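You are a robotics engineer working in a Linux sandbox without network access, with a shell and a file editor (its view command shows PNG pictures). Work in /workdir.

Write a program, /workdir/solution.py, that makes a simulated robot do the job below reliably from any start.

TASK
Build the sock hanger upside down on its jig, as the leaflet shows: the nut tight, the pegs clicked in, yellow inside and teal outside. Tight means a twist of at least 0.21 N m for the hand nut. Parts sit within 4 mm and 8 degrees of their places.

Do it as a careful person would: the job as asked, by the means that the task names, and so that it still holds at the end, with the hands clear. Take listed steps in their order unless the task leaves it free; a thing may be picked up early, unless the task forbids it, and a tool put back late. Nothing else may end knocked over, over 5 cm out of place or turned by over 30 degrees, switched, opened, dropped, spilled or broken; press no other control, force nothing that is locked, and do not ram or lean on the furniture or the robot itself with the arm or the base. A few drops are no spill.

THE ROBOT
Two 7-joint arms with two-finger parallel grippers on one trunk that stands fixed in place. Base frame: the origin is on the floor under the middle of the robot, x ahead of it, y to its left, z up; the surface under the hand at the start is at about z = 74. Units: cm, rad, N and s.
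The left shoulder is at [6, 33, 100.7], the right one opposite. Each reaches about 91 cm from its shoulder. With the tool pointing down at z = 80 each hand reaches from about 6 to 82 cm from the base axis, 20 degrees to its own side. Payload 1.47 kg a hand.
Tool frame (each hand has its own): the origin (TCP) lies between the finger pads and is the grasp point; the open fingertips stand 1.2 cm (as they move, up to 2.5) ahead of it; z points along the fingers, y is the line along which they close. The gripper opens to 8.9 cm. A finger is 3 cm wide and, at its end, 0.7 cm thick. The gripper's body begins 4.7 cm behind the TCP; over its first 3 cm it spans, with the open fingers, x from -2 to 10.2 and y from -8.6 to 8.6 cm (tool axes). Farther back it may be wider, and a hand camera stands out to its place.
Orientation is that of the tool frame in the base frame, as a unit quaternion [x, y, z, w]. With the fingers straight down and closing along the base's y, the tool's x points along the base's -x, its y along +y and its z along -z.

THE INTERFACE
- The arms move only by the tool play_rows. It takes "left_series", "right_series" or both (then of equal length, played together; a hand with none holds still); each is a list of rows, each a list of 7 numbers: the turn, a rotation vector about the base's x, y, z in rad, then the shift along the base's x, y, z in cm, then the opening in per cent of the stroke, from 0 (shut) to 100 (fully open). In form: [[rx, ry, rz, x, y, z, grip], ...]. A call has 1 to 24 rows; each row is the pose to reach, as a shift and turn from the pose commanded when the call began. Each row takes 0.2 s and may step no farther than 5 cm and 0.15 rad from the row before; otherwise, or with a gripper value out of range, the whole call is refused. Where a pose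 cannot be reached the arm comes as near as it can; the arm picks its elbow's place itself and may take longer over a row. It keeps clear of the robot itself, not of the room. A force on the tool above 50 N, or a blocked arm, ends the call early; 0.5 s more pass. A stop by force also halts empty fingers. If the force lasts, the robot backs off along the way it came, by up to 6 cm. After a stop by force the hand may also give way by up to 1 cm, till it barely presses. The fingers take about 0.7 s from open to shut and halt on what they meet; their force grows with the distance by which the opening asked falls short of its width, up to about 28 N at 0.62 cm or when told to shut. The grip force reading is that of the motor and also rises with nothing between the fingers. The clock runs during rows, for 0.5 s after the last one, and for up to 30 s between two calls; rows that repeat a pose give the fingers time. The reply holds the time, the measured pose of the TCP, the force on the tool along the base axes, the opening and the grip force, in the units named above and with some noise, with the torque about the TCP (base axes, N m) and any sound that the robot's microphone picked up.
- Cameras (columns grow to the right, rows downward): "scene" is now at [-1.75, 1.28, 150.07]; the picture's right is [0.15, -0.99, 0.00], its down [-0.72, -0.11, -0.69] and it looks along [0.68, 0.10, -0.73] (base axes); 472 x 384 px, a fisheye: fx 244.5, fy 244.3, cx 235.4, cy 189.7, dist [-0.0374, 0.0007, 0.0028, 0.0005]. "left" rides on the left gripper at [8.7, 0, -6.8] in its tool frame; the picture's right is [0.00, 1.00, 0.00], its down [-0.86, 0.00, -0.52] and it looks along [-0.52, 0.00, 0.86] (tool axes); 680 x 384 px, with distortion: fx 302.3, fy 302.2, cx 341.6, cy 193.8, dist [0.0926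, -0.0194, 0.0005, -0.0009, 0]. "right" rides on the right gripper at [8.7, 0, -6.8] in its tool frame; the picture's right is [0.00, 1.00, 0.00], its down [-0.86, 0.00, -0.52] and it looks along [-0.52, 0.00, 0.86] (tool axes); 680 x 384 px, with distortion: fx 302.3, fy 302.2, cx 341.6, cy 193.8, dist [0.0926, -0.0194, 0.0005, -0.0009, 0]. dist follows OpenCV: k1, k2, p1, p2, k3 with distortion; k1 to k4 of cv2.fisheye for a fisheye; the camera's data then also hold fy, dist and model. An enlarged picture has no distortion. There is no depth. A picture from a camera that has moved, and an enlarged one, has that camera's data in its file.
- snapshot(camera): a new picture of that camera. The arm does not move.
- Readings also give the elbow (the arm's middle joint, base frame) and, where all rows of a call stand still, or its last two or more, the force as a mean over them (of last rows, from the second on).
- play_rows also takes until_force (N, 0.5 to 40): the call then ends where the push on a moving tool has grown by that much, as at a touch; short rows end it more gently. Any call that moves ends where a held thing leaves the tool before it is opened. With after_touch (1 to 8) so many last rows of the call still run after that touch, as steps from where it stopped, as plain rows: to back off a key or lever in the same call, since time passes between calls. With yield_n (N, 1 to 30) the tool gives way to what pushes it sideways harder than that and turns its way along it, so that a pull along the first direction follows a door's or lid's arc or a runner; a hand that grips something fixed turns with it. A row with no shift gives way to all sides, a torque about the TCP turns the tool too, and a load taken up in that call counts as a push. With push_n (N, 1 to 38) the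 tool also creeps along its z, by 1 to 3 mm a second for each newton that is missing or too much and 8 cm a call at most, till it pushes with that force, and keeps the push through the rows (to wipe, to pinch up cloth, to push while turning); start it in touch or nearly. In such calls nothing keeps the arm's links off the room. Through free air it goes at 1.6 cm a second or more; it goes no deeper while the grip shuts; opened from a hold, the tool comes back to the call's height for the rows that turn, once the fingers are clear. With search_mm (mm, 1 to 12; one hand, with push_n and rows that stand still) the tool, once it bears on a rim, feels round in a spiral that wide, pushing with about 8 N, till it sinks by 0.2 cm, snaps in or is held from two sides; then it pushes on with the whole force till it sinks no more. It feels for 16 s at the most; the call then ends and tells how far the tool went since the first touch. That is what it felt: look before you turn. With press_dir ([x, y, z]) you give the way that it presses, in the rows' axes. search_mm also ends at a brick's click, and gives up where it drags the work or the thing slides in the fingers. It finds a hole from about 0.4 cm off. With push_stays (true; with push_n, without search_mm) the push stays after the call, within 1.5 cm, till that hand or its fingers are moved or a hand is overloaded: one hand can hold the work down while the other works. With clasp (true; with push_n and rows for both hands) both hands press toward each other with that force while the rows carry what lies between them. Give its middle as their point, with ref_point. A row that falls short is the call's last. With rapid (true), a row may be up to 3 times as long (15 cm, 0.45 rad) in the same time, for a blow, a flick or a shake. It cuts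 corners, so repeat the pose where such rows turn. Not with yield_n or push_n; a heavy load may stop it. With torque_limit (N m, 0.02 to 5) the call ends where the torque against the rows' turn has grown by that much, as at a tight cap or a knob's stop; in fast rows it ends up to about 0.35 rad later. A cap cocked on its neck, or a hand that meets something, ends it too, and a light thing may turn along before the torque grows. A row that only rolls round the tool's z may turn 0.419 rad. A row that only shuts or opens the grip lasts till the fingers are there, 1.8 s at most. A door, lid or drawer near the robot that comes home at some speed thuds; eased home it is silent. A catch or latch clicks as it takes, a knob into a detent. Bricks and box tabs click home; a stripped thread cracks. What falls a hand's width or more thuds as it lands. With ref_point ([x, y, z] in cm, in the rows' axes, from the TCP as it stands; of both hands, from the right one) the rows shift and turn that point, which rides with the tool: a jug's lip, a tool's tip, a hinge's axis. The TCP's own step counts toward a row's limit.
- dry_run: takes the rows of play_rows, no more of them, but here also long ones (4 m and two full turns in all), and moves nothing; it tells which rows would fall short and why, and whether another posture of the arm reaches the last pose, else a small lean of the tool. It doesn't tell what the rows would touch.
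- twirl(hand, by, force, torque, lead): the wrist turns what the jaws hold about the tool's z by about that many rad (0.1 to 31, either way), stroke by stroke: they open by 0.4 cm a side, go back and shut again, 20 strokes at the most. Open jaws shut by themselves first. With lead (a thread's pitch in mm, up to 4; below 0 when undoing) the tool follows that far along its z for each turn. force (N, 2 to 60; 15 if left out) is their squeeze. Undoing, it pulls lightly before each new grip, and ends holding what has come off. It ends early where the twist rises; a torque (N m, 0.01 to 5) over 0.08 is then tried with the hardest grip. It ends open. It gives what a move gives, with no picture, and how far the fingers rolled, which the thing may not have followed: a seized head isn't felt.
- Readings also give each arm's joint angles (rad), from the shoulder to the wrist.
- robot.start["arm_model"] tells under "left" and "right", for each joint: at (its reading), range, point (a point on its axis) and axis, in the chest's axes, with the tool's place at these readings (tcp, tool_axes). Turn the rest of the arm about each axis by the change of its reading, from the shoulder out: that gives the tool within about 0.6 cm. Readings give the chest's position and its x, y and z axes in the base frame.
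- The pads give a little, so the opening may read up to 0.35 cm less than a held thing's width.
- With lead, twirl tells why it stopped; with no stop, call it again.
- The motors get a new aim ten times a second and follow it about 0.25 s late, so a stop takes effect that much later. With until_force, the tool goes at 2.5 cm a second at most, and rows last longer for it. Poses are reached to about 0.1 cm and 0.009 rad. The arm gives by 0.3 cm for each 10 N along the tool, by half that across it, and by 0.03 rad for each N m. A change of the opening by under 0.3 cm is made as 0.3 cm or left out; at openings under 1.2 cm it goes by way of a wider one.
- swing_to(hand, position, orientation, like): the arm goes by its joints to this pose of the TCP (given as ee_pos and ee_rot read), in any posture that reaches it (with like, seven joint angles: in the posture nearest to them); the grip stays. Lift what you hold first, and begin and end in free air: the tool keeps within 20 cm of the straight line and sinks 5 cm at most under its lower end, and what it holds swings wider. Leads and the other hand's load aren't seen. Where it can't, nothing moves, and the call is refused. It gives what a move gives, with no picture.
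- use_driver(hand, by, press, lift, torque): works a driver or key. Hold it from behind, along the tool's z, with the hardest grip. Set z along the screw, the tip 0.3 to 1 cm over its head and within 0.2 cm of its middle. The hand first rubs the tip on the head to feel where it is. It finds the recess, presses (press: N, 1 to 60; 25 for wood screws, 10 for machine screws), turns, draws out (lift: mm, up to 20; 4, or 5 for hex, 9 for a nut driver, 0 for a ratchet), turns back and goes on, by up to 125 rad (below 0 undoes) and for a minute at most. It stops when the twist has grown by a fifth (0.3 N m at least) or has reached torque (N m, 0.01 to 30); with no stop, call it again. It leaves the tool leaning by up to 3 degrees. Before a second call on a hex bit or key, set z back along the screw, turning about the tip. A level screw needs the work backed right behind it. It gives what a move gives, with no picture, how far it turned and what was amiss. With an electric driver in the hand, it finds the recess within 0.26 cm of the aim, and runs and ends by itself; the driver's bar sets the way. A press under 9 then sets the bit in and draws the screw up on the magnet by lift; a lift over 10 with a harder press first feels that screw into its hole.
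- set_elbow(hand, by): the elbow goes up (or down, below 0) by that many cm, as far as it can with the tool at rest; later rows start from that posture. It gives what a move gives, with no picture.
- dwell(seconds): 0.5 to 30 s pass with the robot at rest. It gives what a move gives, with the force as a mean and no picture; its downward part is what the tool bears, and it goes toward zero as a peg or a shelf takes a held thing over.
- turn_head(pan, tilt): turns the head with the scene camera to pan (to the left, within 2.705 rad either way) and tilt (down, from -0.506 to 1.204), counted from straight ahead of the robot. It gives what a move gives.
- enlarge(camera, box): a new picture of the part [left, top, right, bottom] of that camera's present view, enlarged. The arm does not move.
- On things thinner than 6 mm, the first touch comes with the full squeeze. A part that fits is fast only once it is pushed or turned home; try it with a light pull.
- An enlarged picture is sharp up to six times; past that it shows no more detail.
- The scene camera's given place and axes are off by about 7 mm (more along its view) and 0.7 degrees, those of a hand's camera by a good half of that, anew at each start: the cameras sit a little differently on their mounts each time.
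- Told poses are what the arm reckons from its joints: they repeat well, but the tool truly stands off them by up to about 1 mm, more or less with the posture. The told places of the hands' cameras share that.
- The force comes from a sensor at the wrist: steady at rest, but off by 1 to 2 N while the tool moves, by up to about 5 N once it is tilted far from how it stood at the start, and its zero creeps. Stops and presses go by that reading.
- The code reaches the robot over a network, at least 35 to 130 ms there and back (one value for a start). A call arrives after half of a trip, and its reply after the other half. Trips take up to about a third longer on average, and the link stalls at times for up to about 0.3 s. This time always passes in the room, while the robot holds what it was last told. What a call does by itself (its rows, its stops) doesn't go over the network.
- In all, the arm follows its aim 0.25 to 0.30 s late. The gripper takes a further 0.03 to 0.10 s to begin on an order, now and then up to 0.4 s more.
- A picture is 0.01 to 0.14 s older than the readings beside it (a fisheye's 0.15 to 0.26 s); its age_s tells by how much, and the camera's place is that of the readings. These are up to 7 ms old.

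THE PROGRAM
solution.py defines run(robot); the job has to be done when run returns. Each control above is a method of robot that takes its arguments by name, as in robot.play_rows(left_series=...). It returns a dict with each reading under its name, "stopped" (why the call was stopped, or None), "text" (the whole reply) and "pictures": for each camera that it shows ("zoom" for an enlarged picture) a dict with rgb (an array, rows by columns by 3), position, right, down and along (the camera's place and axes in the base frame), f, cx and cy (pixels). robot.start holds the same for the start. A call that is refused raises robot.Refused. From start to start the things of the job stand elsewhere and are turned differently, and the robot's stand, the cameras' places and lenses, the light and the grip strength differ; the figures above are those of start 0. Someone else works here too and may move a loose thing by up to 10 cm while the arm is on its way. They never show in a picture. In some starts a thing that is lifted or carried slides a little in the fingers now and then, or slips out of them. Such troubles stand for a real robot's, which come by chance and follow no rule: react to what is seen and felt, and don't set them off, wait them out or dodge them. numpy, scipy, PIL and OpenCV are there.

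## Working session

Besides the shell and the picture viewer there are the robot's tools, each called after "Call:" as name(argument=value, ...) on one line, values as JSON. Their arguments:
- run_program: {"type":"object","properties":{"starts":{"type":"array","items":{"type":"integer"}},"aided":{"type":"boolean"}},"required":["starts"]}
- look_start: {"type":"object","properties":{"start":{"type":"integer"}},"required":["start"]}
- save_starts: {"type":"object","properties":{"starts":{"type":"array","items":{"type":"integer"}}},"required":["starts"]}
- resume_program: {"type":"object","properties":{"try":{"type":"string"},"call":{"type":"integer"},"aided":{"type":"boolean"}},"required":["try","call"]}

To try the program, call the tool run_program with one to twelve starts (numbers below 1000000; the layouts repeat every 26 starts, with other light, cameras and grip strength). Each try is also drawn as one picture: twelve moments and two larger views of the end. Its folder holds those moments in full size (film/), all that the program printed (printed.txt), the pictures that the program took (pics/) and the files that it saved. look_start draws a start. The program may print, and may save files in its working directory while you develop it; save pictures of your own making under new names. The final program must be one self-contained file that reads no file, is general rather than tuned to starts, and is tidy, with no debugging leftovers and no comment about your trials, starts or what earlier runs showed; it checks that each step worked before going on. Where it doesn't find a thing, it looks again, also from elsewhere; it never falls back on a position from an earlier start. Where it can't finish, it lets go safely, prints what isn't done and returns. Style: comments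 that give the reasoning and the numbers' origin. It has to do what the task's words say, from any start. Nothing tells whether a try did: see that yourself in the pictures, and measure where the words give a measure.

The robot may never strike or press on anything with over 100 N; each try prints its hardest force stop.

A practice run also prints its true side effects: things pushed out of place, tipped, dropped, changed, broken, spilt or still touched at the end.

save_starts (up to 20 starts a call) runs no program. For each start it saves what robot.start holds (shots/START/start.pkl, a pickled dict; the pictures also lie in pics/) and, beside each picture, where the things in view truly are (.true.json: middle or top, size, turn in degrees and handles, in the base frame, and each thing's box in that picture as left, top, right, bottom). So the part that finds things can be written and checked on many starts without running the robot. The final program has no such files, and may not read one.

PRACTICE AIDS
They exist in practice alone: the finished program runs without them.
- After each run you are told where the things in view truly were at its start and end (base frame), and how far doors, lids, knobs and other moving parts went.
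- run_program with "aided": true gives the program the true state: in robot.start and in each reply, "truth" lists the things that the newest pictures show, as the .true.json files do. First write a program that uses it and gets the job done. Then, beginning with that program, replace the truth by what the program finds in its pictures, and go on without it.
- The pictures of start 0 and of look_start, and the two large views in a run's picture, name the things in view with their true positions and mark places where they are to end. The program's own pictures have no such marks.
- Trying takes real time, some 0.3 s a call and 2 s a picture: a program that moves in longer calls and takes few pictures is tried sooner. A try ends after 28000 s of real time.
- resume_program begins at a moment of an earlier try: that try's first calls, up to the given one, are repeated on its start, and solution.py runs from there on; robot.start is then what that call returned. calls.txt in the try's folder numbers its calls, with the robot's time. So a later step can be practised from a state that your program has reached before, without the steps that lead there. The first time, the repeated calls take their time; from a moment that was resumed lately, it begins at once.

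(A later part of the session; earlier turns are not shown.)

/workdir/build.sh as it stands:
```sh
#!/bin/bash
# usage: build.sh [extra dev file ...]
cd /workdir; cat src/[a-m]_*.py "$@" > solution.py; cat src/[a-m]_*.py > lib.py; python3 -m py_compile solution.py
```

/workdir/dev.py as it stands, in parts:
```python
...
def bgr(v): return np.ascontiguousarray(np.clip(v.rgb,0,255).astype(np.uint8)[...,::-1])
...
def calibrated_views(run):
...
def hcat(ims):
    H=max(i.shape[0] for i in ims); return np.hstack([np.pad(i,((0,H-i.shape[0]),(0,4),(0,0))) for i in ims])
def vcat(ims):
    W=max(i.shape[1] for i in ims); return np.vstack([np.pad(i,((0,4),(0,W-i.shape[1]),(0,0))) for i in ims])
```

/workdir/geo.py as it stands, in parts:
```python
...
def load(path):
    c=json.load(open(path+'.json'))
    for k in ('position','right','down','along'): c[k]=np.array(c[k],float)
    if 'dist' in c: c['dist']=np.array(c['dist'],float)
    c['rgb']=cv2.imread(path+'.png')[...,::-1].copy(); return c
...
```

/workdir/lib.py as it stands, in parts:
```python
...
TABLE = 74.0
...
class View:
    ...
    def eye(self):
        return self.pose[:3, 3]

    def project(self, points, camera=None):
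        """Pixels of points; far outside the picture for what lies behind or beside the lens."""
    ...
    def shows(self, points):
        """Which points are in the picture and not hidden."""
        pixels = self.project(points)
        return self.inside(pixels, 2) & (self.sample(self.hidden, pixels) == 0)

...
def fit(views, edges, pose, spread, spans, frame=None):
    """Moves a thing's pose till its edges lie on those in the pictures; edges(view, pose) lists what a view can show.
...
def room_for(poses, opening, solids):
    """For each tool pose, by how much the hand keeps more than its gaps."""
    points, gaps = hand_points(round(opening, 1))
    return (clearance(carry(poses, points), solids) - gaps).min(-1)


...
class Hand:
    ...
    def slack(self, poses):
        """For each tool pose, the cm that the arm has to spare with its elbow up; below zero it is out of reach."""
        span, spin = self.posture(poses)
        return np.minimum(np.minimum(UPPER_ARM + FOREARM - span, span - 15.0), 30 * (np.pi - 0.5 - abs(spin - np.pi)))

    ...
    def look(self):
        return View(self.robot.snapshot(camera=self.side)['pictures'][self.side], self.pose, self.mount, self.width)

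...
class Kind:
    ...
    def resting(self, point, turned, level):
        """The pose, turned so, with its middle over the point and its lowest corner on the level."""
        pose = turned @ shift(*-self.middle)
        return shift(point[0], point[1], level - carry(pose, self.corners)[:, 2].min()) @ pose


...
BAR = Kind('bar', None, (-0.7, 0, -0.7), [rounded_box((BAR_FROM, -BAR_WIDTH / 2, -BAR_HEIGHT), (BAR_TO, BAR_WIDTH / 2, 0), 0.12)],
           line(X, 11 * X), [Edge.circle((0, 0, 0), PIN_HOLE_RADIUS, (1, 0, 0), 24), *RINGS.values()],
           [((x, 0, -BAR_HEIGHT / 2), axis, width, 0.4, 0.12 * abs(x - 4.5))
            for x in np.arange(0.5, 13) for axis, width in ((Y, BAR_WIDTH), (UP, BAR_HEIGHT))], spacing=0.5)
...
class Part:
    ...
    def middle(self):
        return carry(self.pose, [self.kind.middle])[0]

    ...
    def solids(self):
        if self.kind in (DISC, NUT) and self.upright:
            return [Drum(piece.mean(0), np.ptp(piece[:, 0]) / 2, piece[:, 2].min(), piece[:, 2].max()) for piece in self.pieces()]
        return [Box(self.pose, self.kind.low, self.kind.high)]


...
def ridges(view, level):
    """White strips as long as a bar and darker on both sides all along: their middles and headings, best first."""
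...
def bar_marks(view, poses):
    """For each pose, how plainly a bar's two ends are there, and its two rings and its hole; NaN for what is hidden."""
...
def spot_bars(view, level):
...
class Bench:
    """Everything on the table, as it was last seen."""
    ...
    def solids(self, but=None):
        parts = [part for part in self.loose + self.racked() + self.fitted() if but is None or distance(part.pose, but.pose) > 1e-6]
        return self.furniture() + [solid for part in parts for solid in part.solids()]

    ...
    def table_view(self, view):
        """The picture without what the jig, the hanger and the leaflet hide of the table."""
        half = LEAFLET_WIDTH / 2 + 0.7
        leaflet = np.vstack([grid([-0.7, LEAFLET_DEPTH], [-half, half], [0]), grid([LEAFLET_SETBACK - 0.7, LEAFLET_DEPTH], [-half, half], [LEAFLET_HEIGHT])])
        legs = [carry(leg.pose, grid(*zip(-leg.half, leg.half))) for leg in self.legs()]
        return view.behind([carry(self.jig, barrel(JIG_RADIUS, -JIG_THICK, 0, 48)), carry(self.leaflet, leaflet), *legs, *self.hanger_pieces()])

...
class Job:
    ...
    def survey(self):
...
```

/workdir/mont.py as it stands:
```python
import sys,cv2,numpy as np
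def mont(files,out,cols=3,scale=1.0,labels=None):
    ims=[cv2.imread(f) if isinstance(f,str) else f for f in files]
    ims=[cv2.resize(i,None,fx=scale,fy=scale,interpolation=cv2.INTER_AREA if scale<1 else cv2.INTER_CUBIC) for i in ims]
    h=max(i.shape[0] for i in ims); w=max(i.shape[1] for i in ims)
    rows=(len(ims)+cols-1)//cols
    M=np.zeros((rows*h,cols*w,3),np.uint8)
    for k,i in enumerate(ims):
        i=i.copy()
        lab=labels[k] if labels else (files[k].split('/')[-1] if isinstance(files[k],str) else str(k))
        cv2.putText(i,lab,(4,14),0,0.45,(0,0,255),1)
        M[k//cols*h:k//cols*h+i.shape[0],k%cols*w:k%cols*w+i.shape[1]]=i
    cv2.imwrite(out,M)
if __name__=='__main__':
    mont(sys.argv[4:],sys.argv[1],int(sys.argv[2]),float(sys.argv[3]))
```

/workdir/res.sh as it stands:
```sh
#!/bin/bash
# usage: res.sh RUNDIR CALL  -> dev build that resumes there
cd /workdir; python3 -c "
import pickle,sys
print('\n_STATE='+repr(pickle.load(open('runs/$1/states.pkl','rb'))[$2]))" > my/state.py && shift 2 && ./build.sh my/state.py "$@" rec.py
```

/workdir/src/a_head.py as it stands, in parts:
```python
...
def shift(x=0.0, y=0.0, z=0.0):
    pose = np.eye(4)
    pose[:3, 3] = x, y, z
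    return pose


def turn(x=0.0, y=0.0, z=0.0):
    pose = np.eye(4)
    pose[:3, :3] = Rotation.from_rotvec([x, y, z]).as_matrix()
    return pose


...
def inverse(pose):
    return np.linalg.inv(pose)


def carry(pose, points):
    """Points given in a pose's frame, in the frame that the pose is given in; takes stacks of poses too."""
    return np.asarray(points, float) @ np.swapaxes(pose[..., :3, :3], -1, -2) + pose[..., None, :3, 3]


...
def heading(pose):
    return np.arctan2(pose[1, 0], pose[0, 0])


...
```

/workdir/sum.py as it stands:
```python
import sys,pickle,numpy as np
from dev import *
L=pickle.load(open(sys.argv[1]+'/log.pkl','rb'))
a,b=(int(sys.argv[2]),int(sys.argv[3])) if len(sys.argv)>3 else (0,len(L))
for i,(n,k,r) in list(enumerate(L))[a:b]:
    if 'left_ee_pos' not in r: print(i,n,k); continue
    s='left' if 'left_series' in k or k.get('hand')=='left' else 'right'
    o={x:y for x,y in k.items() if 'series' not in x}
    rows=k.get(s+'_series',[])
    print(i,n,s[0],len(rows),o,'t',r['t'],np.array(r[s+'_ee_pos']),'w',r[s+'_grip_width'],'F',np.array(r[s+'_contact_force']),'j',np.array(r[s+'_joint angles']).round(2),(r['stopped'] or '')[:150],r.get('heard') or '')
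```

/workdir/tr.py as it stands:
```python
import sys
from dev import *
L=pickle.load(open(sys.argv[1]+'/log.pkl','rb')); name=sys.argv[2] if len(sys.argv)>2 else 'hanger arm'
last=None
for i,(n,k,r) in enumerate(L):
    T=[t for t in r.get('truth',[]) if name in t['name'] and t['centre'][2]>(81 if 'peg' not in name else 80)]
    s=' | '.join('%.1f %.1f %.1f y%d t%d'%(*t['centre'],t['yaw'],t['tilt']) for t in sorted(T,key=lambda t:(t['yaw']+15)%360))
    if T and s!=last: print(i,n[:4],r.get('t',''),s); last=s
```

```bash
cd /workdir && ls runs/020_start1 runs/020_start1/film runs/020_start1/pics; python3 -c "
from PIL import Image
print(Image.open('runs/020_start1/film.png').size)"; cat shots/1/pics/*scene*.true.json 2>/dev/null | head -c 1500; ls shots/1 shots/1/pics
```

```text
runs/020_start1:
calls.txt
film
film.png
pics
printed.txt
solution.py

runs/020_start1/film:
00_0s.png
01_25s.png
02_53s.png
03_69s.png
04_93s.png
05_121s.png
06_154s.png
07_197s.png
08_246s.png
09_292s.png
10_361s.png
11_440s.png

runs/020_start1/pics:
298_right.json
298_right.png
(1280, 1000)
{"time_s": 0.0, "things": [{"name": "hanger arm", "centre": [33.1, 18.4, 74.7], "size": [13.7, 1.2, 1.4], "yaw": -118.0, "tilt": 0, "foot_top_z": [74.0, 75.4], "box": [152, 250, 188, 269]}, {"name": "hanger arm", "centre": [68.1, 25.6, 74.7], "size": [13.7, 1.2, 1.4], "yaw": 115.0, "tilt": 0, "foot_top_z": [74.0, 75.4], "box": [142, 177, 172, 192]}, {"name": "hanger arm", "centre": [38.5, 37.1, 74.7], "size": [13.7, 1.2, 1.4], "yaw": 39.0, "tilt": 0, "foot_top_z": [74.0, 75.4], "box": [114, 234, 133, 261]}, {"name": "hanger arm", "centre": [48.5, 18.8, 74.7], "size": [13.7, 1.2, 1.4], "yaw": 116.0, "tilt": 0, "foot_top_z": [74.0, 75.4], "box": [153, 215, 178, 232]}, {"name": "hanger arm", "centre": [65.9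, -16.5, 74.7], "size": [13.7, 1.2, 1.4], "yaw": -86.0, "tilt": 0, "foot_top_z": [74.0, 75.4], "box": [241, 175, 273, 183]}, {"name": "hanger arm", "centre": [47.8, 34.0, 74.7], "size": [13.7, 1.2, 1.4], "yaw": 101.0, "tilt": 0, "foot_top_z": [74.0, 75.4], "box": [116, 219, 150, 233]}, {"name": "locking disc", "centre": [56.5, -28.2, 74.8], "size": [8.8, 8.8, 1.6], "yaw": 112.0, "tilt": 0, "foot_top_z": [74.0, 75.6], "box": [278, 186, 300, 203]}, {"name": "hand nut", "centre": [62.4, -38.7, 74.7], "size": [3.3, 3.2, 1.4], "yaw": -105.0, "tilt": 0, "foot_top_z": [74.0, 75.4], "box": [305, 177, 312, 184]}, {"name": "yellow swivel peg", "centre": [33.4, -21.0, 78.3], "size": [1.8, 1.2, 7.3], "yaw": -97.0, "tilt": 0, "foot_top_z": [74.7, 82.0]}, {"name": "yellow swivel peg", "centshots/1:
pics
start.pkl

shots/1/pics:
000_left.json
000_left.png
000_left.true.json
000_right.json
000_right.png
000_right.true.json
000_scene.json
000_scene.png
000_scene.true.json
```

View /workdir/runs/020_start1/film.png

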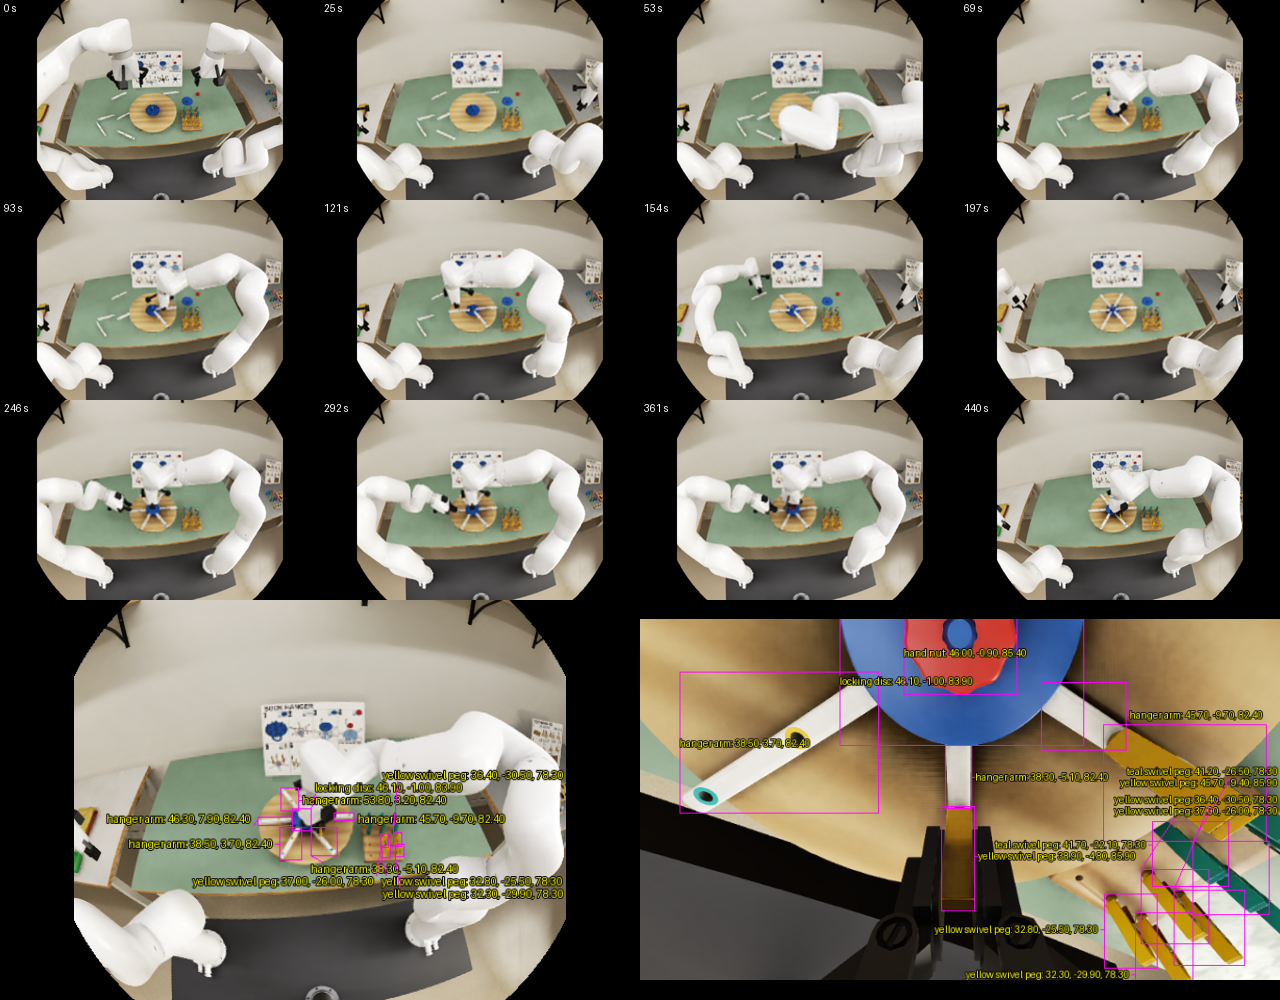

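```bash
cd /workdir && cat > my/ex.py <<'E'

def _build(self):
    self.survey(); b=self.bench; hand=self.hands[0]
    import cv2
    ims=[]
    for k in (3,4,5,2):
        bar=b.hub@BAR_SEATS[k]
        target=carry(bar,[(1.9,0,-0.8)])[0]
        best=None
        for el in (0.5,0.6,0.7,0.8,0.9):
          for roll in (0,np.pi,np.pi/2,-np.pi/2):
            cam=shift(*target)@turn(z=heading(bar))@turn(y=np.pi/2-el)@turn(z=np.pi/2+roll)@shift(z=22)@turn(x=np.pi-0.1)
            tool=cam@inverse(hand.mount)
            if best is None and hand.slack(tool)>1 and tool[2,2]<-0.5 and room_for(tool[None],STROKE,b.solids())[0]>1: best=tool
        if best is None: print('none',k); continue
        hand.opening=STROKE
        try: self.go(hand,best)
        except Trouble as t: print(t); continue
        v=hand.look(); p=v.project(target)
        r=self.robot.enlarge(camera=hand.side,box=[int(p[0]-56),int(p[1]-32),int(p[0]+56),int(p[1]+32)])
        ims.append(r['pictures']['zoom']['rgb'])
    cv2.imwrite('ribs.png',np.vstack([np.hstack((ims+ims)[:2]),np.hstack((ims+ims+ims)[2:4])])[...,::-1])
Job.build=_build
E
./res.sh 019_start1 207 my/ex.py
```

```text
(no output)
```

Call:
resume_program(try="019_start1", call=207, aided=true)

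```text
start 1: the program ran to its end; ended at 403 s after 18 calls; force stops 0; side effects: none; picture: runs/021_start1/film.png
truly, at the start (base frame, cm): hanger arm middle [33.1, 18.4, 74.7], turned -118.0 degrees; hanger arm middle [68.1, 25.6, 74.7], turned 115.0 degrees; hanger arm middle [38.5, 37.1, 74.7], turned 39.0 degrees; hanger arm middle [48.5, 18.8, 74.7], turned 116.0 degrees; hanger arm middle [65.9, -16.5, 74.7], turned -86.0 degrees; hanger arm middle [47.8, 34.0, 74.7], turned 101.0 degrees; locking disc middle [56.5, -28.2, 74.8], turned 112.0 degrees; hand nut middle [62.4, -38.7, 74.7], turned -105.0 degrees; yellow swivel peg middle [33.4, -21.0, 78.3], turned -97.0 degrees; yellow swivel peg middle [32.8, -25.4, 78.3], turned -97.0 degrees; yellow swivel peg middle [32.3, -29.9, 78.3], turned -97.0 degrees; yellow swivel peg middle [37.6, -21.5, 78.3], turned -97.0 degrees; yellow swivel peg middle [37.0, -25.9, 78.3], turned -97.0 degrees; yellow swivel peg middle [36.4, -30.4, 78.3], turned -97.0 degrees; teal swivel peg middle [41.7, -22.0, 78.3], turned -97.0 degrees; teal swivel peg middle [41.2, -26.5, 78.3], turned -97.0 degrees
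truly, at the end (base frame, cm): hanger arm middle [38.2, -5.4, 82.4], turned -150.0 degrees; hanger arm middle [38.3, 3.5, 82.4], turned 150.0 degrees; hanger arm middle [53.3, -5.8, 82.4], turned -33.0 degrees; hanger arm middle [46.0, 7.8, 82.4], turned 90.0 degrees; hanger arm middle [45.8, -9.9, 82.4], turned -90.0 degrees; hanger arm middle [53.7, 3.2, 82.4], turned 29.0 degrees; locking disc middle [46.0, -1.1, 83.9], turned 140.0 degrees; hand nut middle [45.9, -1.0, 85.4], turned -77.0 degrees; yellow swivel peg middle [33.4, -21.0, 78.3], turned -97.0 degrees; yellow swivel peg middle [32.8, -25.4, 78.3], turned -97.0 degrees; yellow swivel peg middle [32.3, -29.9, 78.3], turned -97.0 degrees; yellow swivel peg middle [37.6, -21.5, 78.3], turned -97.0 degrees; yellow swivel peg middle [37.0, -25.9, 78.3], turned -97.0 degrees; yellow swivel peg middle [36.4, -30.4, 78.3], turned -97.0 degrees; teal swivel peg middle [41.7, -22.0, 78.3], turned -97.0 degrees; teal swivel peg middle [41.2, -26.5, 78.3], turned -97.0 degrees
```

```bash
cd /workdir && cat runs/021_start1/printed.txt; ls runs/021_start1 runs/021_start1/pics
```

```text
runs/021_start1:
calls.txt
film
film.png
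log.pkl
pics
printed.txt
ribs.png
solution.py
states.pkl

runs/021_start1/pics:
246_right.json
246_right.png
250_right.json
250_right.png
251_zoom.json
251_zoom.png
257_right.json
257_right.png
258_zoom.json
258_zoom.png
260_right.json
260_right.png
261_zoom.json
261_zoom.png
265_right.json
265_right.png
266_zoom.json
266_zoom.png
```

View /workdir/runs/021_start1/ribs.png

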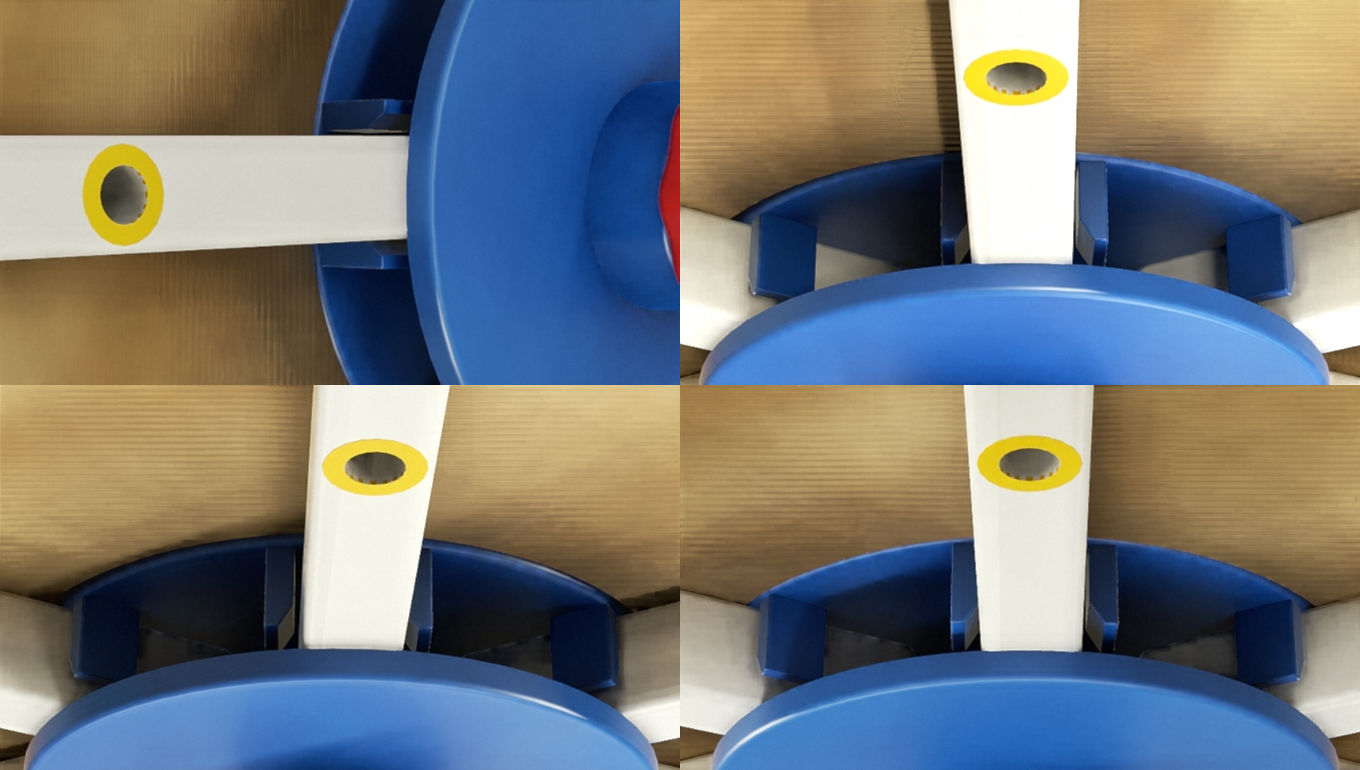

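```bash
cd /workdir && python3 tr.py runs/019_start1 disc | cut -c1-100 | head -40; python3 tr.py runs/019_start3 disc | cut -c1-100 | head -30;  python3 sum.py runs/019_start1 180 204 | cut -c1-200
```

```text
125 play 212.6 45.9 -0.9 92.0 y141 t0
126 play 214.0 45.8 -1.1 88.8 y141 t0
127 snap  45.8 -1.1 88.9 y141 t0
128 play 215.2 46.1 -1.0 87.7 y142 t1
129 play 219.3 45.9 -1.1 83.9 y142 t0
151 play 255.7 46.0 -1.0 83.9 y142 t0
152 play 259.9 46.0 -1.1 83.9 y142 t0
153 play 261.2 45.9 -1.1 83.9 y142 t0
154 play 264.2 46.0 -1.0 83.9 y142 t0
157 play 270.5 46.0 -1.0 83.9 y141 t0
158 play 271.7 45.9 -1.0 83.9 y141 t0
159 play 274.8 46.0 -1.0 83.9 y141 t0
167 play 292.4 46.0 -1.0 83.9 y140 t0
168 play 293.6 45.9 -1.0 83.9 y141 t0
170 play 297.4 46.0 -1.0 83.9 y141 t0
171 play 298.7 45.9 -1.0 83.9 y140 t0
172 play 303.3 46.0 -1.1 83.9 y142 t0
173 play 304.5 46.0 -1.0 83.9 y142 t0
177 play 314.8 46.0 -1.0 83.9 y141 t0
182 play 325.3 46.0 -1.1 83.9 y141 t0
184 play 329.7 46.0 -1.0 83.9 y141 t0
187 play 338.6 46.0 -1.1 83.9 y140 t0
188 play 341.8 46.0 -1.0 83.9 y140 t0
189 play 343.1 46.0 -1.1 83.9 y140 t0
190 play 346.1 46.0 -1.0 83.9 y140 t0
192 play 348.1 45.9 -1.1 83.9 y140 t0
193 play 352.9 46.0 -1.1 83.9 y141 t0
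194 play 354.1 46.0 -1.1 83.9 y140 t0
200 play 361.5 46.0 -1.1 83.9 y139 t0
201 play 362.7 46.0 -1.1 83.9 y140 t0
218 play 387.8 46.0 -1.0 83.9 y139 t0
233 play 413.1 46.1 -1.0 83.9 y139 t0
234 play 430.3 46.0 -1.1 83.9 y140 t0
236 play 448.8 46.2 -1.3 85.3 y139 t6
237 play 449.8 46.3 -1.2 85.8 y139 t8
239 play 451.1 46.1 -1.5 84.6 y138 t3
240 play 452.8 46.2 -1.3 84.3 y139 t2
241 play 470.0 46.0 -1.2 83.9 y139 t0
242 play 486.8 45.9 -1.1 83.9 y139 t0
243 play 488.6 46.3 -1.6 85.5 y137 t6
650 play 1258.5 41.0 -6.0 91.8 y-174 t0
651 play 1259.7 41.0 -6.0 88.8 y-174 t0
653 play 1261.1 41.1 -6.0 87.6 y-174 t1
654 play 1265.3 41.1 -6.0 83.9 y-174 t0
668 play 1287.5 41.1 -6.0 83.9 y-175 t0
669 play 1292.5 41.2 -6.0 83.9 y-175 t0
671 play 1296.3 41.1 -6.0 83.9 y-175 t0
676 play 1305.2 41.1 -6.1 83.9 y-175 t0
681 play 1316.5 41.0 -6.1 83.9 y-176 t0
690 play 1333.6 41.0 -6.0 83.9 y-176 t0
691 play 1337.8 41.0 -6.0 83.9 y-175 t0
696 play 1349.1 41.1 -6.1 83.9 y-175 t0
697 play 1350.4 41.0 -6.1 83.9 y-175 t0
701 play 1360.8 41.1 -6.1 83.9 y-176 t0
702 play 1362.0 41.0 -6.1 83.9 y-175 t0
706 play 1371.7 41.0 -6.0 83.9 y-176 t0
707 play 1372.9 41.0 -6.1 83.9 y-175 t0
711 play 1384.6 41.2 -6.1 84.0 y-174 t1
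713 play 1389.2 41.1 -6.1 83.9 y-174 t0
717 play 1398.8 41.1 -6.1 83.9 y-175 t0
722 play 1405.4 41.1 -6.1 83.9 y-176 t0
723 play 1406.6 41.0 -6.1 83.9 y-176 t0
725 play 1409.0 41.0 -6.0 83.9 y-176 t0
726 play 1410.3 41.0 -6.1 83.9 y-176 t0
744 play 1452.4 41.0 -6.1 83.9 y-174 t0
745 play 1469.2 41.1 -5.9 83.9 y-175 t0
746 play 1470.9 41.2 -5.9 85.5 y-175 t6
747 play 1472.0 41.4 -6.0 85.8 y-175 t7
749 play 1473.4 41.4 -6.1 84.5 y-174 t3
750 play 1474.9 41.2 -6.2 84.3 y-173 t2
180 play_rows r 1 {} t 319.8 [45.98 -1.1  87.84] w 4.32 F [0.3 0.  0. ] j [ 0.02  0.31  0.7   2.   -0.24  0.92 -2.09]  
181 play_rows r 2 {} t 321.1 [46.   -1.08 87.83] w 3.28 F [1.  0.5 0. ] j [ 0.02  0.31  0.7   2.   -0.24  0.92 -2.09]  
182 play_rows r 12 {'torque_limit': 0.08} t 325.3 [45.95 -1.05 87.71] w 3.28 F [1.  2.5 0. ] j [ 0.55  0.24  0.13  2.02 -0.03  0.88  2.27]  
183 play_rows r 2 {} t 326.7 [45.96 -1.12 87.68] w 4.29 F [ 0.5 -0.1  0.1] j [ 0.55  0.24  0.13  2.01 -0.02  0.89  2.26]  
184 play_rows r 12 {} t 329.7 [45.9  -1.14 87.68] w 4.29 F [ 0.2 -0.2 -0.1] j [ 0.04  0.3   0.67  2.   -0.21  0.91 -2.12]  
185 play_rows r 1 {} t 330.6 [45.93 -0.96 87.69] w 4.29 F [ 0.5 -0.1 -0.1] j [ 0.06  0.3   0.66  2.01 -0.24  0.91 -2.09]  
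186 play_rows r 2 {} t 332.0 [45.94 -0.99 87.69] w 3.25 F [0.6 0.1 0.1] j [ 0.06  0.3   0.66  2.01 -0.24  0.91 -2.09]  
187 play_rows r 20 {'torque_limit': 0.08} t 338.6 [45.95 -1.03 87.61] w 3.25 F [-1.1 -0.5  0.4] j [ 0.39  0.25  0.3   2.02 -0.1   0.89  0.55]  
188 play_rows r 13 {'torque_limit': 0.08} t 341.8 [45.95 -1.01 87.54] w 3.25 F [-0.1  0.5  0.3] j [ 0.58  0.24  0.1   2.01 -0.04  0.89  2.26]  
189 play_rows r 2 {} t 343.1 [45.93 -1.01 87.54] w 4.32 F [0.3 0.  0.1] j [ 0.58  0.24  0.1   2.01 -0.04  0.89  2.27]  
190 play_rows r 12 {} t 346.1 [45.9  -0.95 87.53] w 4.32 F [0.2 0.1 0.1] j [ 0.03  0.31  0.69  2.   -0.26  0.92 -2.08]  
191 play_rows r 1 {} t 346.9 [46.02 -1.09 87.54] w 4.32 F [ 0.3 -0.2  0.2] j [ 0.03  0.31  0.69  2.01 -0.25  0.9  -2.08]  
192 play_rows r 2 {} t 348.1 [46.02 -1.09 87.54] w 3.17 F [ 0.7 -0.3  0.1] j [ 0.03  0.31  0.69  2.01 -0.25  0.9  -2.08]  
193 play_rows r 20 {'torque_limit': 0.08} t 352.9 [45.98 -1.13 87.49] w 3.17 F [0.7 0.3 0.1] j [ 0.23  0.27  0.47  2.02 -0.15  0.89 -0.57] stopped in row 14 (right hand): the torque grew by the amount
194 play_rows r 2 {} t 354.1 [45.98 -1.13 87.5 ] w 4.29 F [0.3 0.  0.1] j [ 0.23  0.27  0.47  2.02 -0.15  0.89 -0.57]  
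195 play_rows r 5 {} t 355.8 [45.98 -1.1  87.53] w 4.29 F [0.3 0.  0.1] j [ 0.04  0.3   0.68  2.02 -0.24  0.9  -2.1 ]  
196 play_rows r 1 {} t 356.6 [45.89 -1.14 87.41] w 4.29 F [ 0.3 -0.1  0.1] j [ 0.04  0.3   0.68  2.02 -0.24  0.89 -2.09]  
197 play_rows r 2 {} t 357.8 [45.91 -1.04 87.46] w 3.33 F [0.3 0.7 0.3] j [ 0.04  0.31  0.68  2.01 -0.24  0.9  -2.09]  
198 play_rows r 3 {} t 359.0 [45.87 -1.08 87.46] w 3.33 F [ 0.2  2.6 -0.1] j [ 0.04  0.3   0.67  2.01 -0.23  0.9  -2.02]  
199 play_rows r 3 {} t 360.3 [45.86 -1.04 87.45] w 3.33 F [-0.2  1.5  0. ] j [ 0.06  0.3   0.66  2.01 -0.23  0.9  -1.95]  
200 play_rows r 3 {} t 361.5 [45.88 -1.05 87.45] w 3.33 F [-1.  2.  0.] j [ 0.06  0.3   0.65  2.01 -0.22  0.9  -1.92]  
201 play_rows r 2 {} t 362.7 [45.94 -1.11 87.43] w 4.52 F [ 0.5 -0.1 -0.1] j [ 0.06  0.3   0.65  2.01 -0.23  0.9  -1.91]  
202 play_rows l 2 {} t 363.9 [46.06 11.06 84.9 ] w 2.89 F [-1.3  0.9 -1.2] j [0.03 0.12 0.22 2.4  1.13 0.79 0.91]  
203 play_rows l 3 {} t 365.1 [45.96 14.05 88.15] w 2.89 F [-1.3  0.6 -1.2] j [-0.02  0.02  0.17  2.41  1.03  0.9   0.98]  
```

```bash
cd /workdir && python3 sum.py runs/019_start3 137 200 | cut -c1-150; python3 - <<'E'
import pickle
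from dev import *
S=pickle.load(open('/workdir/runs/019_start3/states.pkl','rb'))
for c in (20,49,78,92,137,282):
    st=pickle.loads(S[c]); print(c,[(n,carry(p,[BAR.middle])[0].round(1),round(np.degrees(heading(p))),round(r)) for n,p,r in st['loose']])
import json
print([(t['centre'],t['yaw']) for t in json.load(open('shots/3/pics/000_scene.true.json'))['things'] if 'arm' in t['name']])
E
```

```text
137 snapshot {'camera': 'right'}
138 play_rows r 11 {} t 251.8 [41.22 21.09 98.64] w 3.05 F [0.  0.9 0.1] j [ 1.08  0.45 -0.02  1.45 -0.27  1.06  1.18]  
139 snapshot {'camera': 'right'}
140 play_rows r 18 {} t 256.5 [ 42.95 -31.74  98.66] w 3.05 F [-0.4  0.7  0.2] j [ 0.58 -0.47 -0.34  2.44 -0.49  1.11  1.52]  
141 snapshot {'camera': 'right'}
142 play_rows r 10 {} t 260.3 [64.47 -7.49 98.49] w 3.05 F [-0.1  0.6  0.2] j [ 0.63  0.6  -0.32  1.2   0.15  1.34  0.86]  
143 snapshot {'camera': 'right'}
144 play_rows r 20 {} t 265.5 [22.56 -2.91 96.94] w 3.05 F [0.1 1.1 0.2] j [ 1.13 -0.61 -0.    2.64 -0.16  0.9  -0.72]  
145 play_rows r 7 {} t 267.6 [13.72 -8.47 96.33] w 3.05 F [0.5 1.2 0.3] j [ 1.4  -1.04  0.03  2.88 -0.21  1.08 -1.18]  
146 snapshot {'camera': 'right'}
147 play_rows r 20 {} t 272.7 [23.08  5.09 86.38] w 3.05 F [0.1 0.3 0.4] j [ 0.73 -0.08  0.44  2.47 -0.03  0.65  0.97]  
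148 play_rows r 11 {} t 275.5 [28.83 11.14 81.28] w 3.05 F [0.1 0.4 0.2] j [ 0.8   0.33  0.3   2.12 -0.15  0.71  2.21]  
149 snapshot {'camera': 'right'}
150 play_rows r 6 {} t 277.7 [25.76 14.47 98.68] w 3.05 F [0.  0.8 0.2] j [ 1.01  0.28  0.33  1.63 -0.34  1.44  2.47]  
151 snapshot {'camera': 'right'}
152 play_rows r 6 {} t 280.0 [41.19 22.61 98.47] w 3.05 F [-0.3  1.   0.1] j [ 0.94  0.68  0.29  1.09 -0.5   1.41  1.79]  
153 snapshot {'camera': 'right'}
154 play_rows r 19 {} t 284.8 [ 44.12 -31.45  98.74] w 3.05 F [-0.1  0.9  0. ] j [ 0.27 -0.28 -0.06  2.28 -0.33  1.22  1.9 ]  
155 snapshot {'camera': 'right'}
156 play_rows r 10 {} t 288.2 [64.48 -7.55 98.5 ] w 3.05 F [0.  0.2 0.2] j [ 0.37  0.58  0.09  1.2  -0.09  1.34  0.98]  
157 snapshot {'camera': 'right'}
158 play_rows r 20 {} t 293.6 [22.58 -2.89 96.84] w 3.05 F [0.4 0.8 0.1] j [ 0.83 -0.64  0.28  2.65  0.07  0.88 -0.9 ]  
159 play_rows r 7 {} t 295.6 [13.73 -8.44 96.42] w 3.05 F [0.3 0.9 0.3] j [ 1.18 -1.06  0.23  2.88  0.01  1.06 -1.37]  
160 snapshot {'camera': 'right'}
161 play_rows r 20 {} t 300.8 [23.04  5.1  86.38] w 3.05 F [0.2 0.5 0.4] j [ 0.29 -0.12  0.88  2.48  0.07  0.65  0.9 ]  
162 play_rows r 11 {} t 303.6 [28.85 11.14 81.26] w 3.05 F [0.1 0.4 0.4] j [ 0.45  0.4   0.67  2.1  -0.37  0.76  2.37]  
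163 snapshot {'camera': 'right'}
164 play_rows r 6 {} t 305.8 [25.74 14.54 98.68] w 3.05 F [0.  0.7 0.2] j [ 0.72  0.34  0.68  1.62 -0.44  1.48  2.54]  
165 snapshot {'camera': 'right'}
166 play_rows r 6 {} t 308.2 [41.18 22.51 98.58] w 3.05 F [0.  0.7 0.4] j [ 0.76  0.73  0.63  1.08 -0.72  1.48  1.87]  
167 snapshot {'camera': 'right'}
168 play_rows r 19 {} t 313.1 [ 44.15 -31.45  98.65] w 3.05 F [-0.1  0.1  0.1] j [-0.18 -0.29  0.35  2.28 -0.21  1.18  1.8 ]  
169 snapshot {'camera': 'right'}
170 play_rows r 10 {} t 316.6 [64.46 -7.55 98.48] w 3.05 F [ 0.   0.4 -0.4] j [ 0.11  0.62  0.48  1.2  -0.32  1.36  1.1 ]  
171 snapshot {'camera': 'right'}
172 play_rows r 20 {} t 322.0 [22.59 -2.86 96.91] w 3.05 F [-0.1  1.1 -0.2] j [ 0.5  -0.72  0.57  2.63  0.35  0.94 -1.13]  
173 play_rows r 7 {} t 324.1 [13.71 -8.52 96.47] w 3.05 F [0.4 1.3 0.2] j [ 0.92 -1.15  0.45  2.88  0.29  1.1  -1.6 ]  
174 set_elbow r 0 {'hand': 'right', 'by': 20} t 325.2 [13.72 -8.51 96.46] w 3.05 F [0.8 1.1 0.3] j [ 1.23 -1.06  0.19  2.89 -0.04  1.06 -1.32]  
175 snapshot {'camera': 'right'}
176 play_rows r 20 {} t 330.5 [23.01  5.06 86.34] w 3.05 F [0.  0.7 0.1] j [ 0.39 -0.1   0.78  2.48  0.04  0.64  0.92]  
177 play_rows r 11 {} t 333.4 [28.98 11.2  81.27] w 3.05 F [0.1 0.3 0. ] j [ 0.55  0.37  0.56  2.11 -0.29  0.73  2.32]  
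178 snapshot {'camera': 'right'}
179 play_rows r 6 {} t 335.5 [24.53 14.74 98.47] w 3.05 F [-0.5  1.  -0.2] j [ 0.86  0.33  0.57  1.62 -0.46  1.49  2.58]  
180 snapshot {'camera': 'right'}
181 play_rows r 6 {} t 337.9 [41.13 22.68 98.66] w 3.05 F [0.1 1.  0.3] j [ 0.8   0.72  0.56  1.07 -0.67  1.47  1.85]  
182 snapshot {'camera': 'right'}
183 play_rows r 19 {} t 342.8 [ 44.23 -31.53  98.65] w 3.05 F [-0.2  0.1 -0.2] j [-0.05 -0.28  0.23  2.28 -0.24  1.19  1.83]  
184 snapshot {'camera': 'right'}
185 play_rows r 10 {} t 346.4 [64.38 -7.52 98.52] w 3.05 F [0.2 0.5 0.4] j [ 0.18  0.59  0.37  1.22 -0.26  1.34  1.07]  
186 snapshot {'camera': 'right'}
187 play_rows r 20 {} t 351.7 [22.54 -2.93 96.81] w 3.05 F [0.4 0.8 0.5] j [ 0.58 -0.69  0.5   2.64  0.27  0.92 -1.06]  
188 play_rows r 7 {} t 353.7 [13.79 -8.49 96.41] w 3.05 F [0.6 1.  0.3] j [ 0.98 -1.12  0.4   2.88  0.22  1.08 -1.54]  
189 set_elbow r 0 {'hand': 'right', 'by': 20} t 354.8 [13.81 -8.47 96.42] w 3.05 F [0.7 1.2 0.2] j [ 1.21 -1.06  0.2   2.89 -0.02  1.06 -1.34]  
190 snapshot {'camera': 'right'}
191 play_rows r 20 {} t 360.0 [23.06  5.06 86.35] w 3.05 F [0.  0.8 0.1] j [ 0.35 -0.11  0.82  2.48  0.05  0.65  0.91]  
192 play_rows r 11 {} t 362.8 [28.9  11.15 81.33] w 3.05 F [-0.1  0.3  0.2] j [ 0.53  0.38  0.59  2.11 -0.31  0.75  2.33]  
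193 snapshot {'camera': 'right'}
194 play_rows r 6 {} t 365.0 [24.53 14.78 98.42] w 3.05 F [-0.5  0.9  0.2] j [ 0.83  0.32  0.6   1.63 -0.46  1.48  2.59]  
195 snapshot {'camera': 'right'}
196 play_rows r 6 {} t 367.3 [41.16 22.62 98.61] w 3.05 F [-0.3  0.7  0.3] j [ 0.79  0.72  0.57  1.08 -0.68  1.47  1.86]  
197 snapshot {'camera': 'right'}
198 play_rows r 19 {} t 372.1 [ 44.18 -31.47  98.67] w 3.05 F [-0.4  0.2 -0.1] j [-0.07 -0.28  0.24  2.28 -0.24  1.19  1.82]  
199 snapshot {'camera': 'right'}
20 [('bar', array([65.6, 21.1, 74.7]), 81, 40), ('bar', array([52.5, 17.4, 74.7]), 69, 35), ('disc', array([ 47.2, -43.3,  74.9]), 0, 35), ('nut', array([ 31. , -47.7,  74.7]), 0, 41)]
49 [('disc', array([ 47.2, -43.3,  74.9]), 0, 35), ('nut', array([ 31. , -47.7,  74.7]), 0, 41)]
78 [('nut', array([ 31. , -47.7,  74.7]), 0, 41), ('disc', array([ 47.2, -43.3,  74.9]), 0, 35), ('bar', array([31.7, 35.2, 74.7]), -136, 21)]
92 [('nut', array([ 31. , -47.7,  74.7]), 0, 41), ('disc', array([ 47.2, -43.3,  74.9]), 0, 35)]
137 [('nut', array([ 31. , -47.7,  74.7]), 0, 41), ('disc', array([ 47.1, -43.4,  74.9]), 0, 34)]
282 [('nut', array([ 30.9, -47.8,  74.7]), 0, 41), ('disc', array([ 47.1, -43.4,  74.9]), 0, 34), ('bar', array([28. , 12.5, 74.7]), 122, 17)]
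[([65.6, 21.0, 74.7], 81.0), ([31.8, 35.1, 74.7], -136.0), ([43.6, 14.8, 74.7], 63.0), ([52.4, 17.3, 74.7], 69.0), ([43.0, 29.9, 74.7], 61.0), ([28.0, 12.4, 74.7], 122.0)]
```

```bash
cd /workdir && cat > t.py <<'E'
from dev import *
L,V=calibrated_views('runs/019_start3')
print([k for k in V if k<80])
ks=[k for k in V if 14<k<20]+[139,146,149,151,153]
cv2.imwrite('my/a.png',vcat([hcat([bgr(V[k]) for k in ks[i:i+2]]) for i in range(0,len(ks),2)]))
print(ks)
E
python3 t.py
```

```text
[5, 7, 9, 13, 15, 17, 20, 23, 30, 35, 37, 44, 49, 51, 54, 56, 59, 62, 66, 73, 78]
[15, 17, 139, 146, 149, 151, 153]
```

View /workdir/my/a.png

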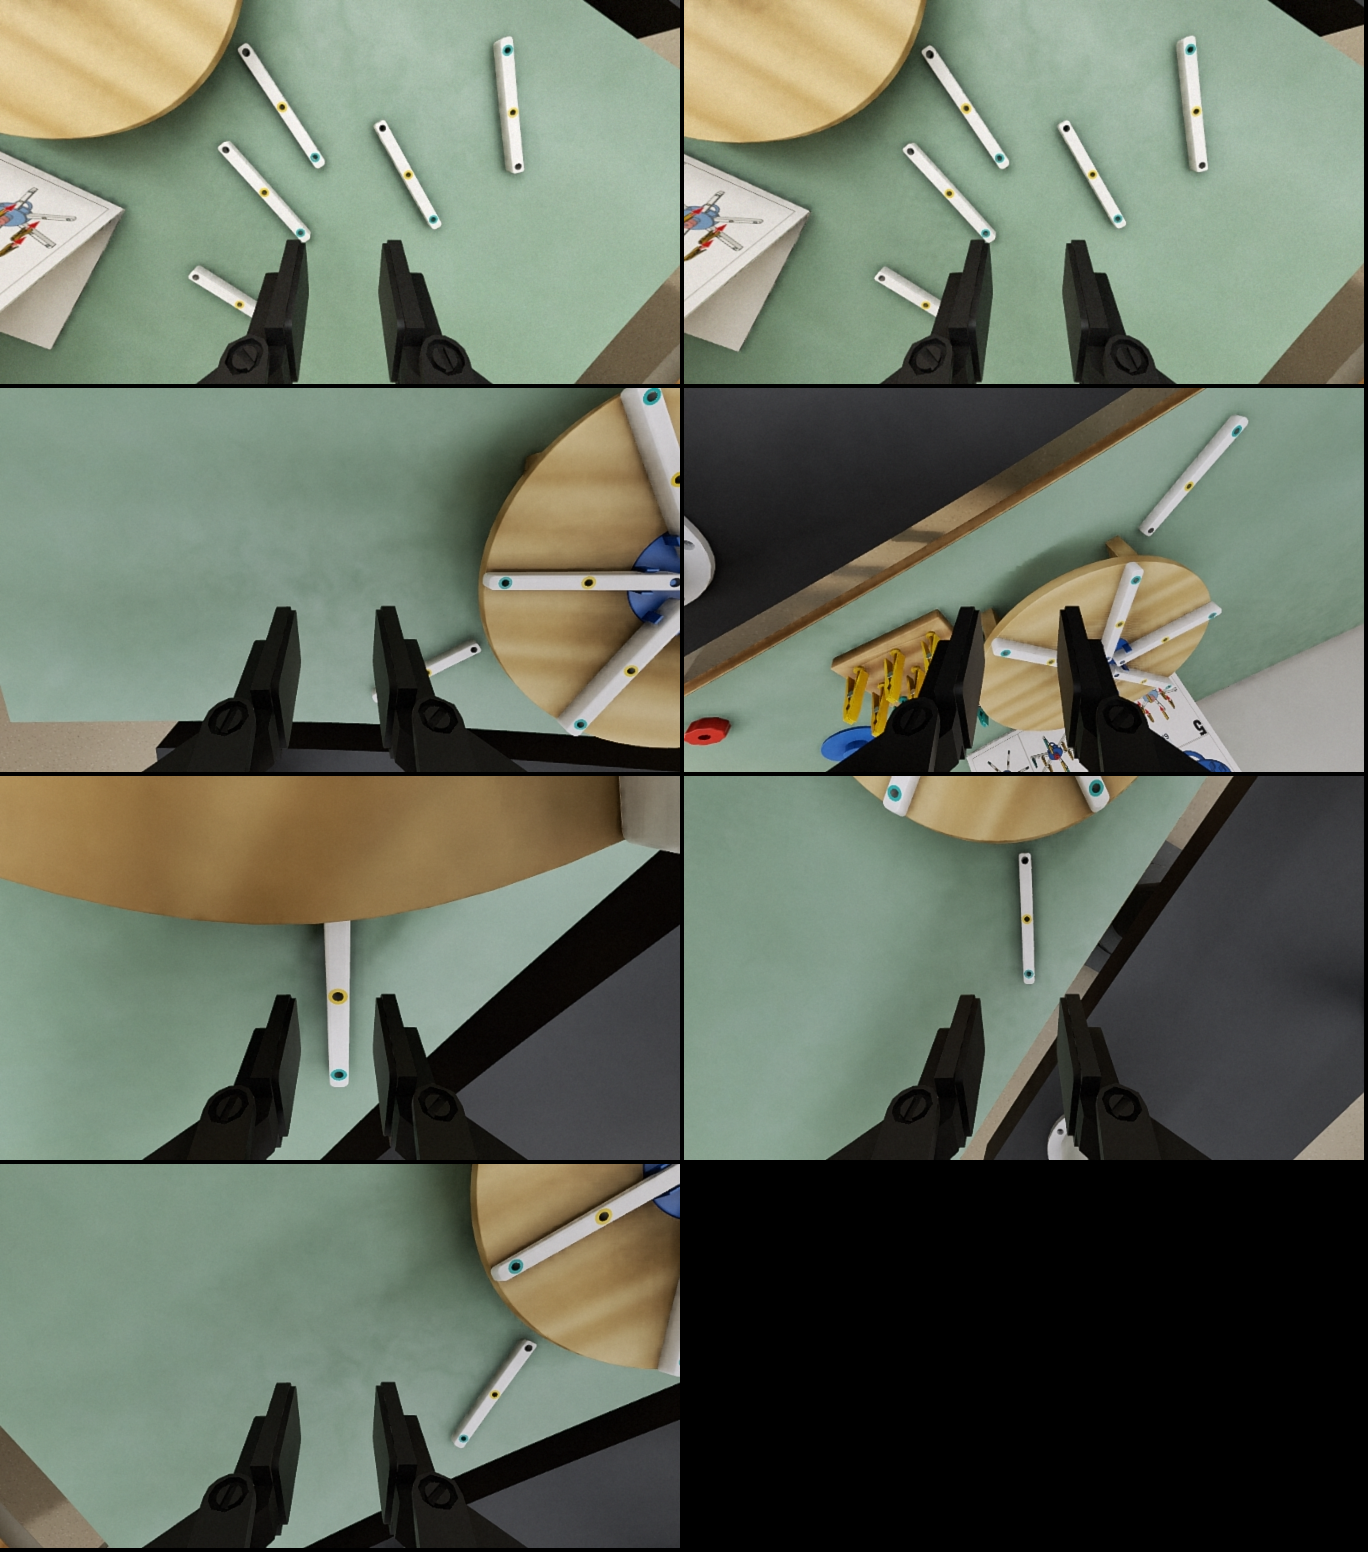

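```bash
cd /workdir && cat > t.py <<'E'
from dev import *
import lib
L,V=calibrated_views('runs/019_start3')
st=pickle.loads(pickle.load(open('runs/019_start3/states.pkl','rb'))[20])
b=Bench(np.zeros(3),np.eye(4)); b.__dict__.update(st['bench'])
def true_bars(k):
    return [BAR.resting(t['centre'],turn(z=np.radians(t['yaw'])),TABLE) for t in L[k][2]['truth'] if 'arm' in t['name'] and t['centre'][2]<75]
for k in (15,17,146,149,151,153):
    v=b.table_view(V[k])
    print('==',k,'ridges',[(p.round(1)[:2],round(np.degrees(a))) for p,a in ridges(v,TABLE)[:12]])
    print('found',[p.middle.round(1) for p in spot_bars(v,TABLE)])
    for pose in true_bars(k):
        mid=carry(pose,[BAR.middle])[0]
        p2,sh=fit([v],BAR.edges,pose,[.45,.45,0,0,0,.2],(.45,.18,.12),shift(*mid))
        e,m=bar_marks(v,p2[None])
        print(mid.round(1),'shown %.2f'%v.shows(carry(pose,BAR.face)).mean(),(inverse(pose)@p2)[:3,3].round(2),sh.round(2),e.ravel().round(2),m.ravel().round(2))
E
python3 t.py
```

```text
== 15 ridges [(array([65.2, 20.1]), 80), (array([52. , 16.8]), 70), (array([52.9, 19.2]), 65), (array([59.2, -0. ]), 105)]
found [array([65.7, 21.1, 74.7]), array([52.5, 17.4, 74.7])]
[65.6 21.  74.7] shown 0.64 [ 0.14 -0.08  0.  ] [1.   0.88 0.5 ] [ 1. nan] [ 1. nan  1.]
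[31.8 35.1 74.7] shown 1.00 [-0.06 -0.17 -0.  ] [0.97 0.88 0.   0.42] [1. 1.] [1. 1. 1.]
[43.6 14.8 74.7] shown 1.00 [ 0.13  0.04 -0.  ] [1.   1.   0.29 0.83] [1. 1.] [1. 1. 1.]
[52.4 17.3 74.7] shown 1.00 [ 0.1   0.01 -0.  ] [1.   1.   0.46 0.92] [ 1. nan] [ 1. nan  1.]
[43.  29.9 74.7] shown 1.00 [0.1  0.05 0.  ] [1.   1.   0.29 0.62] [1. 1.] [1. 1. 1.]
[28.  12.4 74.7] shown 0.00 [-0. -0.  0.] [0.] [nan nan] [nan nan nan]
== 17 ridges [(array([52. , 16.7]), 70), (array([52.9, 19.4]), 65), (array([59.2, -0.1]), 105), (array([65.2, 19.7]), 80), (array([31.3, 34.4]), 45)]
found [array([52.5, 17.4, 74.7]), array([65.7, 21.1, 74.7]), array([31.7, 35.2, 74.7])]
[65.6 21.  74.7] shown 0.55 [ 0.1  -0.08  0.  ] [1.   0.88 0.42] [ 1. nan] [ 1. nan  1.]
[31.8 35.1 74.7] shown 1.00 [-0.03 -0.16 -0.  ] [0.95 0.92 0.   0.42] [1. 1.] [1. 1. 1.]
[43.6 14.8 74.7] shown 1.00 [ 0.1   0.03 -0.  ] [1.   1.   0.5  0.75] [1. 1.] [1. 1. 1.]
[52.4 17.3 74.7] shown 1.00 [ 0.12  0.   -0.  ] [1.   1.   0.67 1.  ] [ 1. nan] [ 1. nan  1.]
[43.  29.9 74.7] shown 1.00 [0.09 0.05 0.  ] [1.   0.96 0.29 0.62] [1. 1.] [1. 1. 1.]
[28.  12.4 74.7] shown 0.00 [-0. -0.  0.] [0.] [nan nan] [nan nan nan]
== 146 ridges [(array([ 17.1, -27.7]), 90), (array([28.5, 11.9]), 120), (array([ 17.1, -32.2]), 90), (array([  8.7, -27.7]), 130), (array([ 16.8, -37.3]), 85), (array([ 12. , -32.5]), 115), (array([  5.7, -14.8]), 70), (array([ 17.1, -12.1]), 90), (array([ 27.3, -25.6]), 85), (array([  6.9, -12.1]), 70), (array([ 8.7, -7.9]), 60), (array([ 8.1, -9.7]), 65)]
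found [array([28. , 12.6, 74.7]), array([ 27.4, -26.5,  74.7])]
[28.  12.4 74.7] shown 1.00 [ 0.15 -0.09  0.  ] [0.9  0.92 0.58 0.67] [nan  1.] [1. 1. 1.]
== 149 ridges [(array([27.7, 12.2]), 125)]
found []
[28.  12.4 74.7] shown 0.91 [ 0.13 -0.01 -0.  ] [1.   0.92 1.  ] [ nan -0.5] [ 1.  1. nan]
== 151 ridges [(array([19.1, 39.7]), 95), (array([20. , 35.2]), 105), (array([-13.3,  11.8]), 110)]
found []
[28.  12.4 74.7] shown 1.00 [0.01 0.01 0.  ] [1.   0.79 0.21 0.33] [nan  1.] [1. 1. 1.]
== 153 ridges []
found []
[28.  12.4 74.7] shown 1.00 [ 0.01 -0.01  0.  ] [0.52 1.   0.   0.42] [nan  1.] [1. 1. 1.]
```

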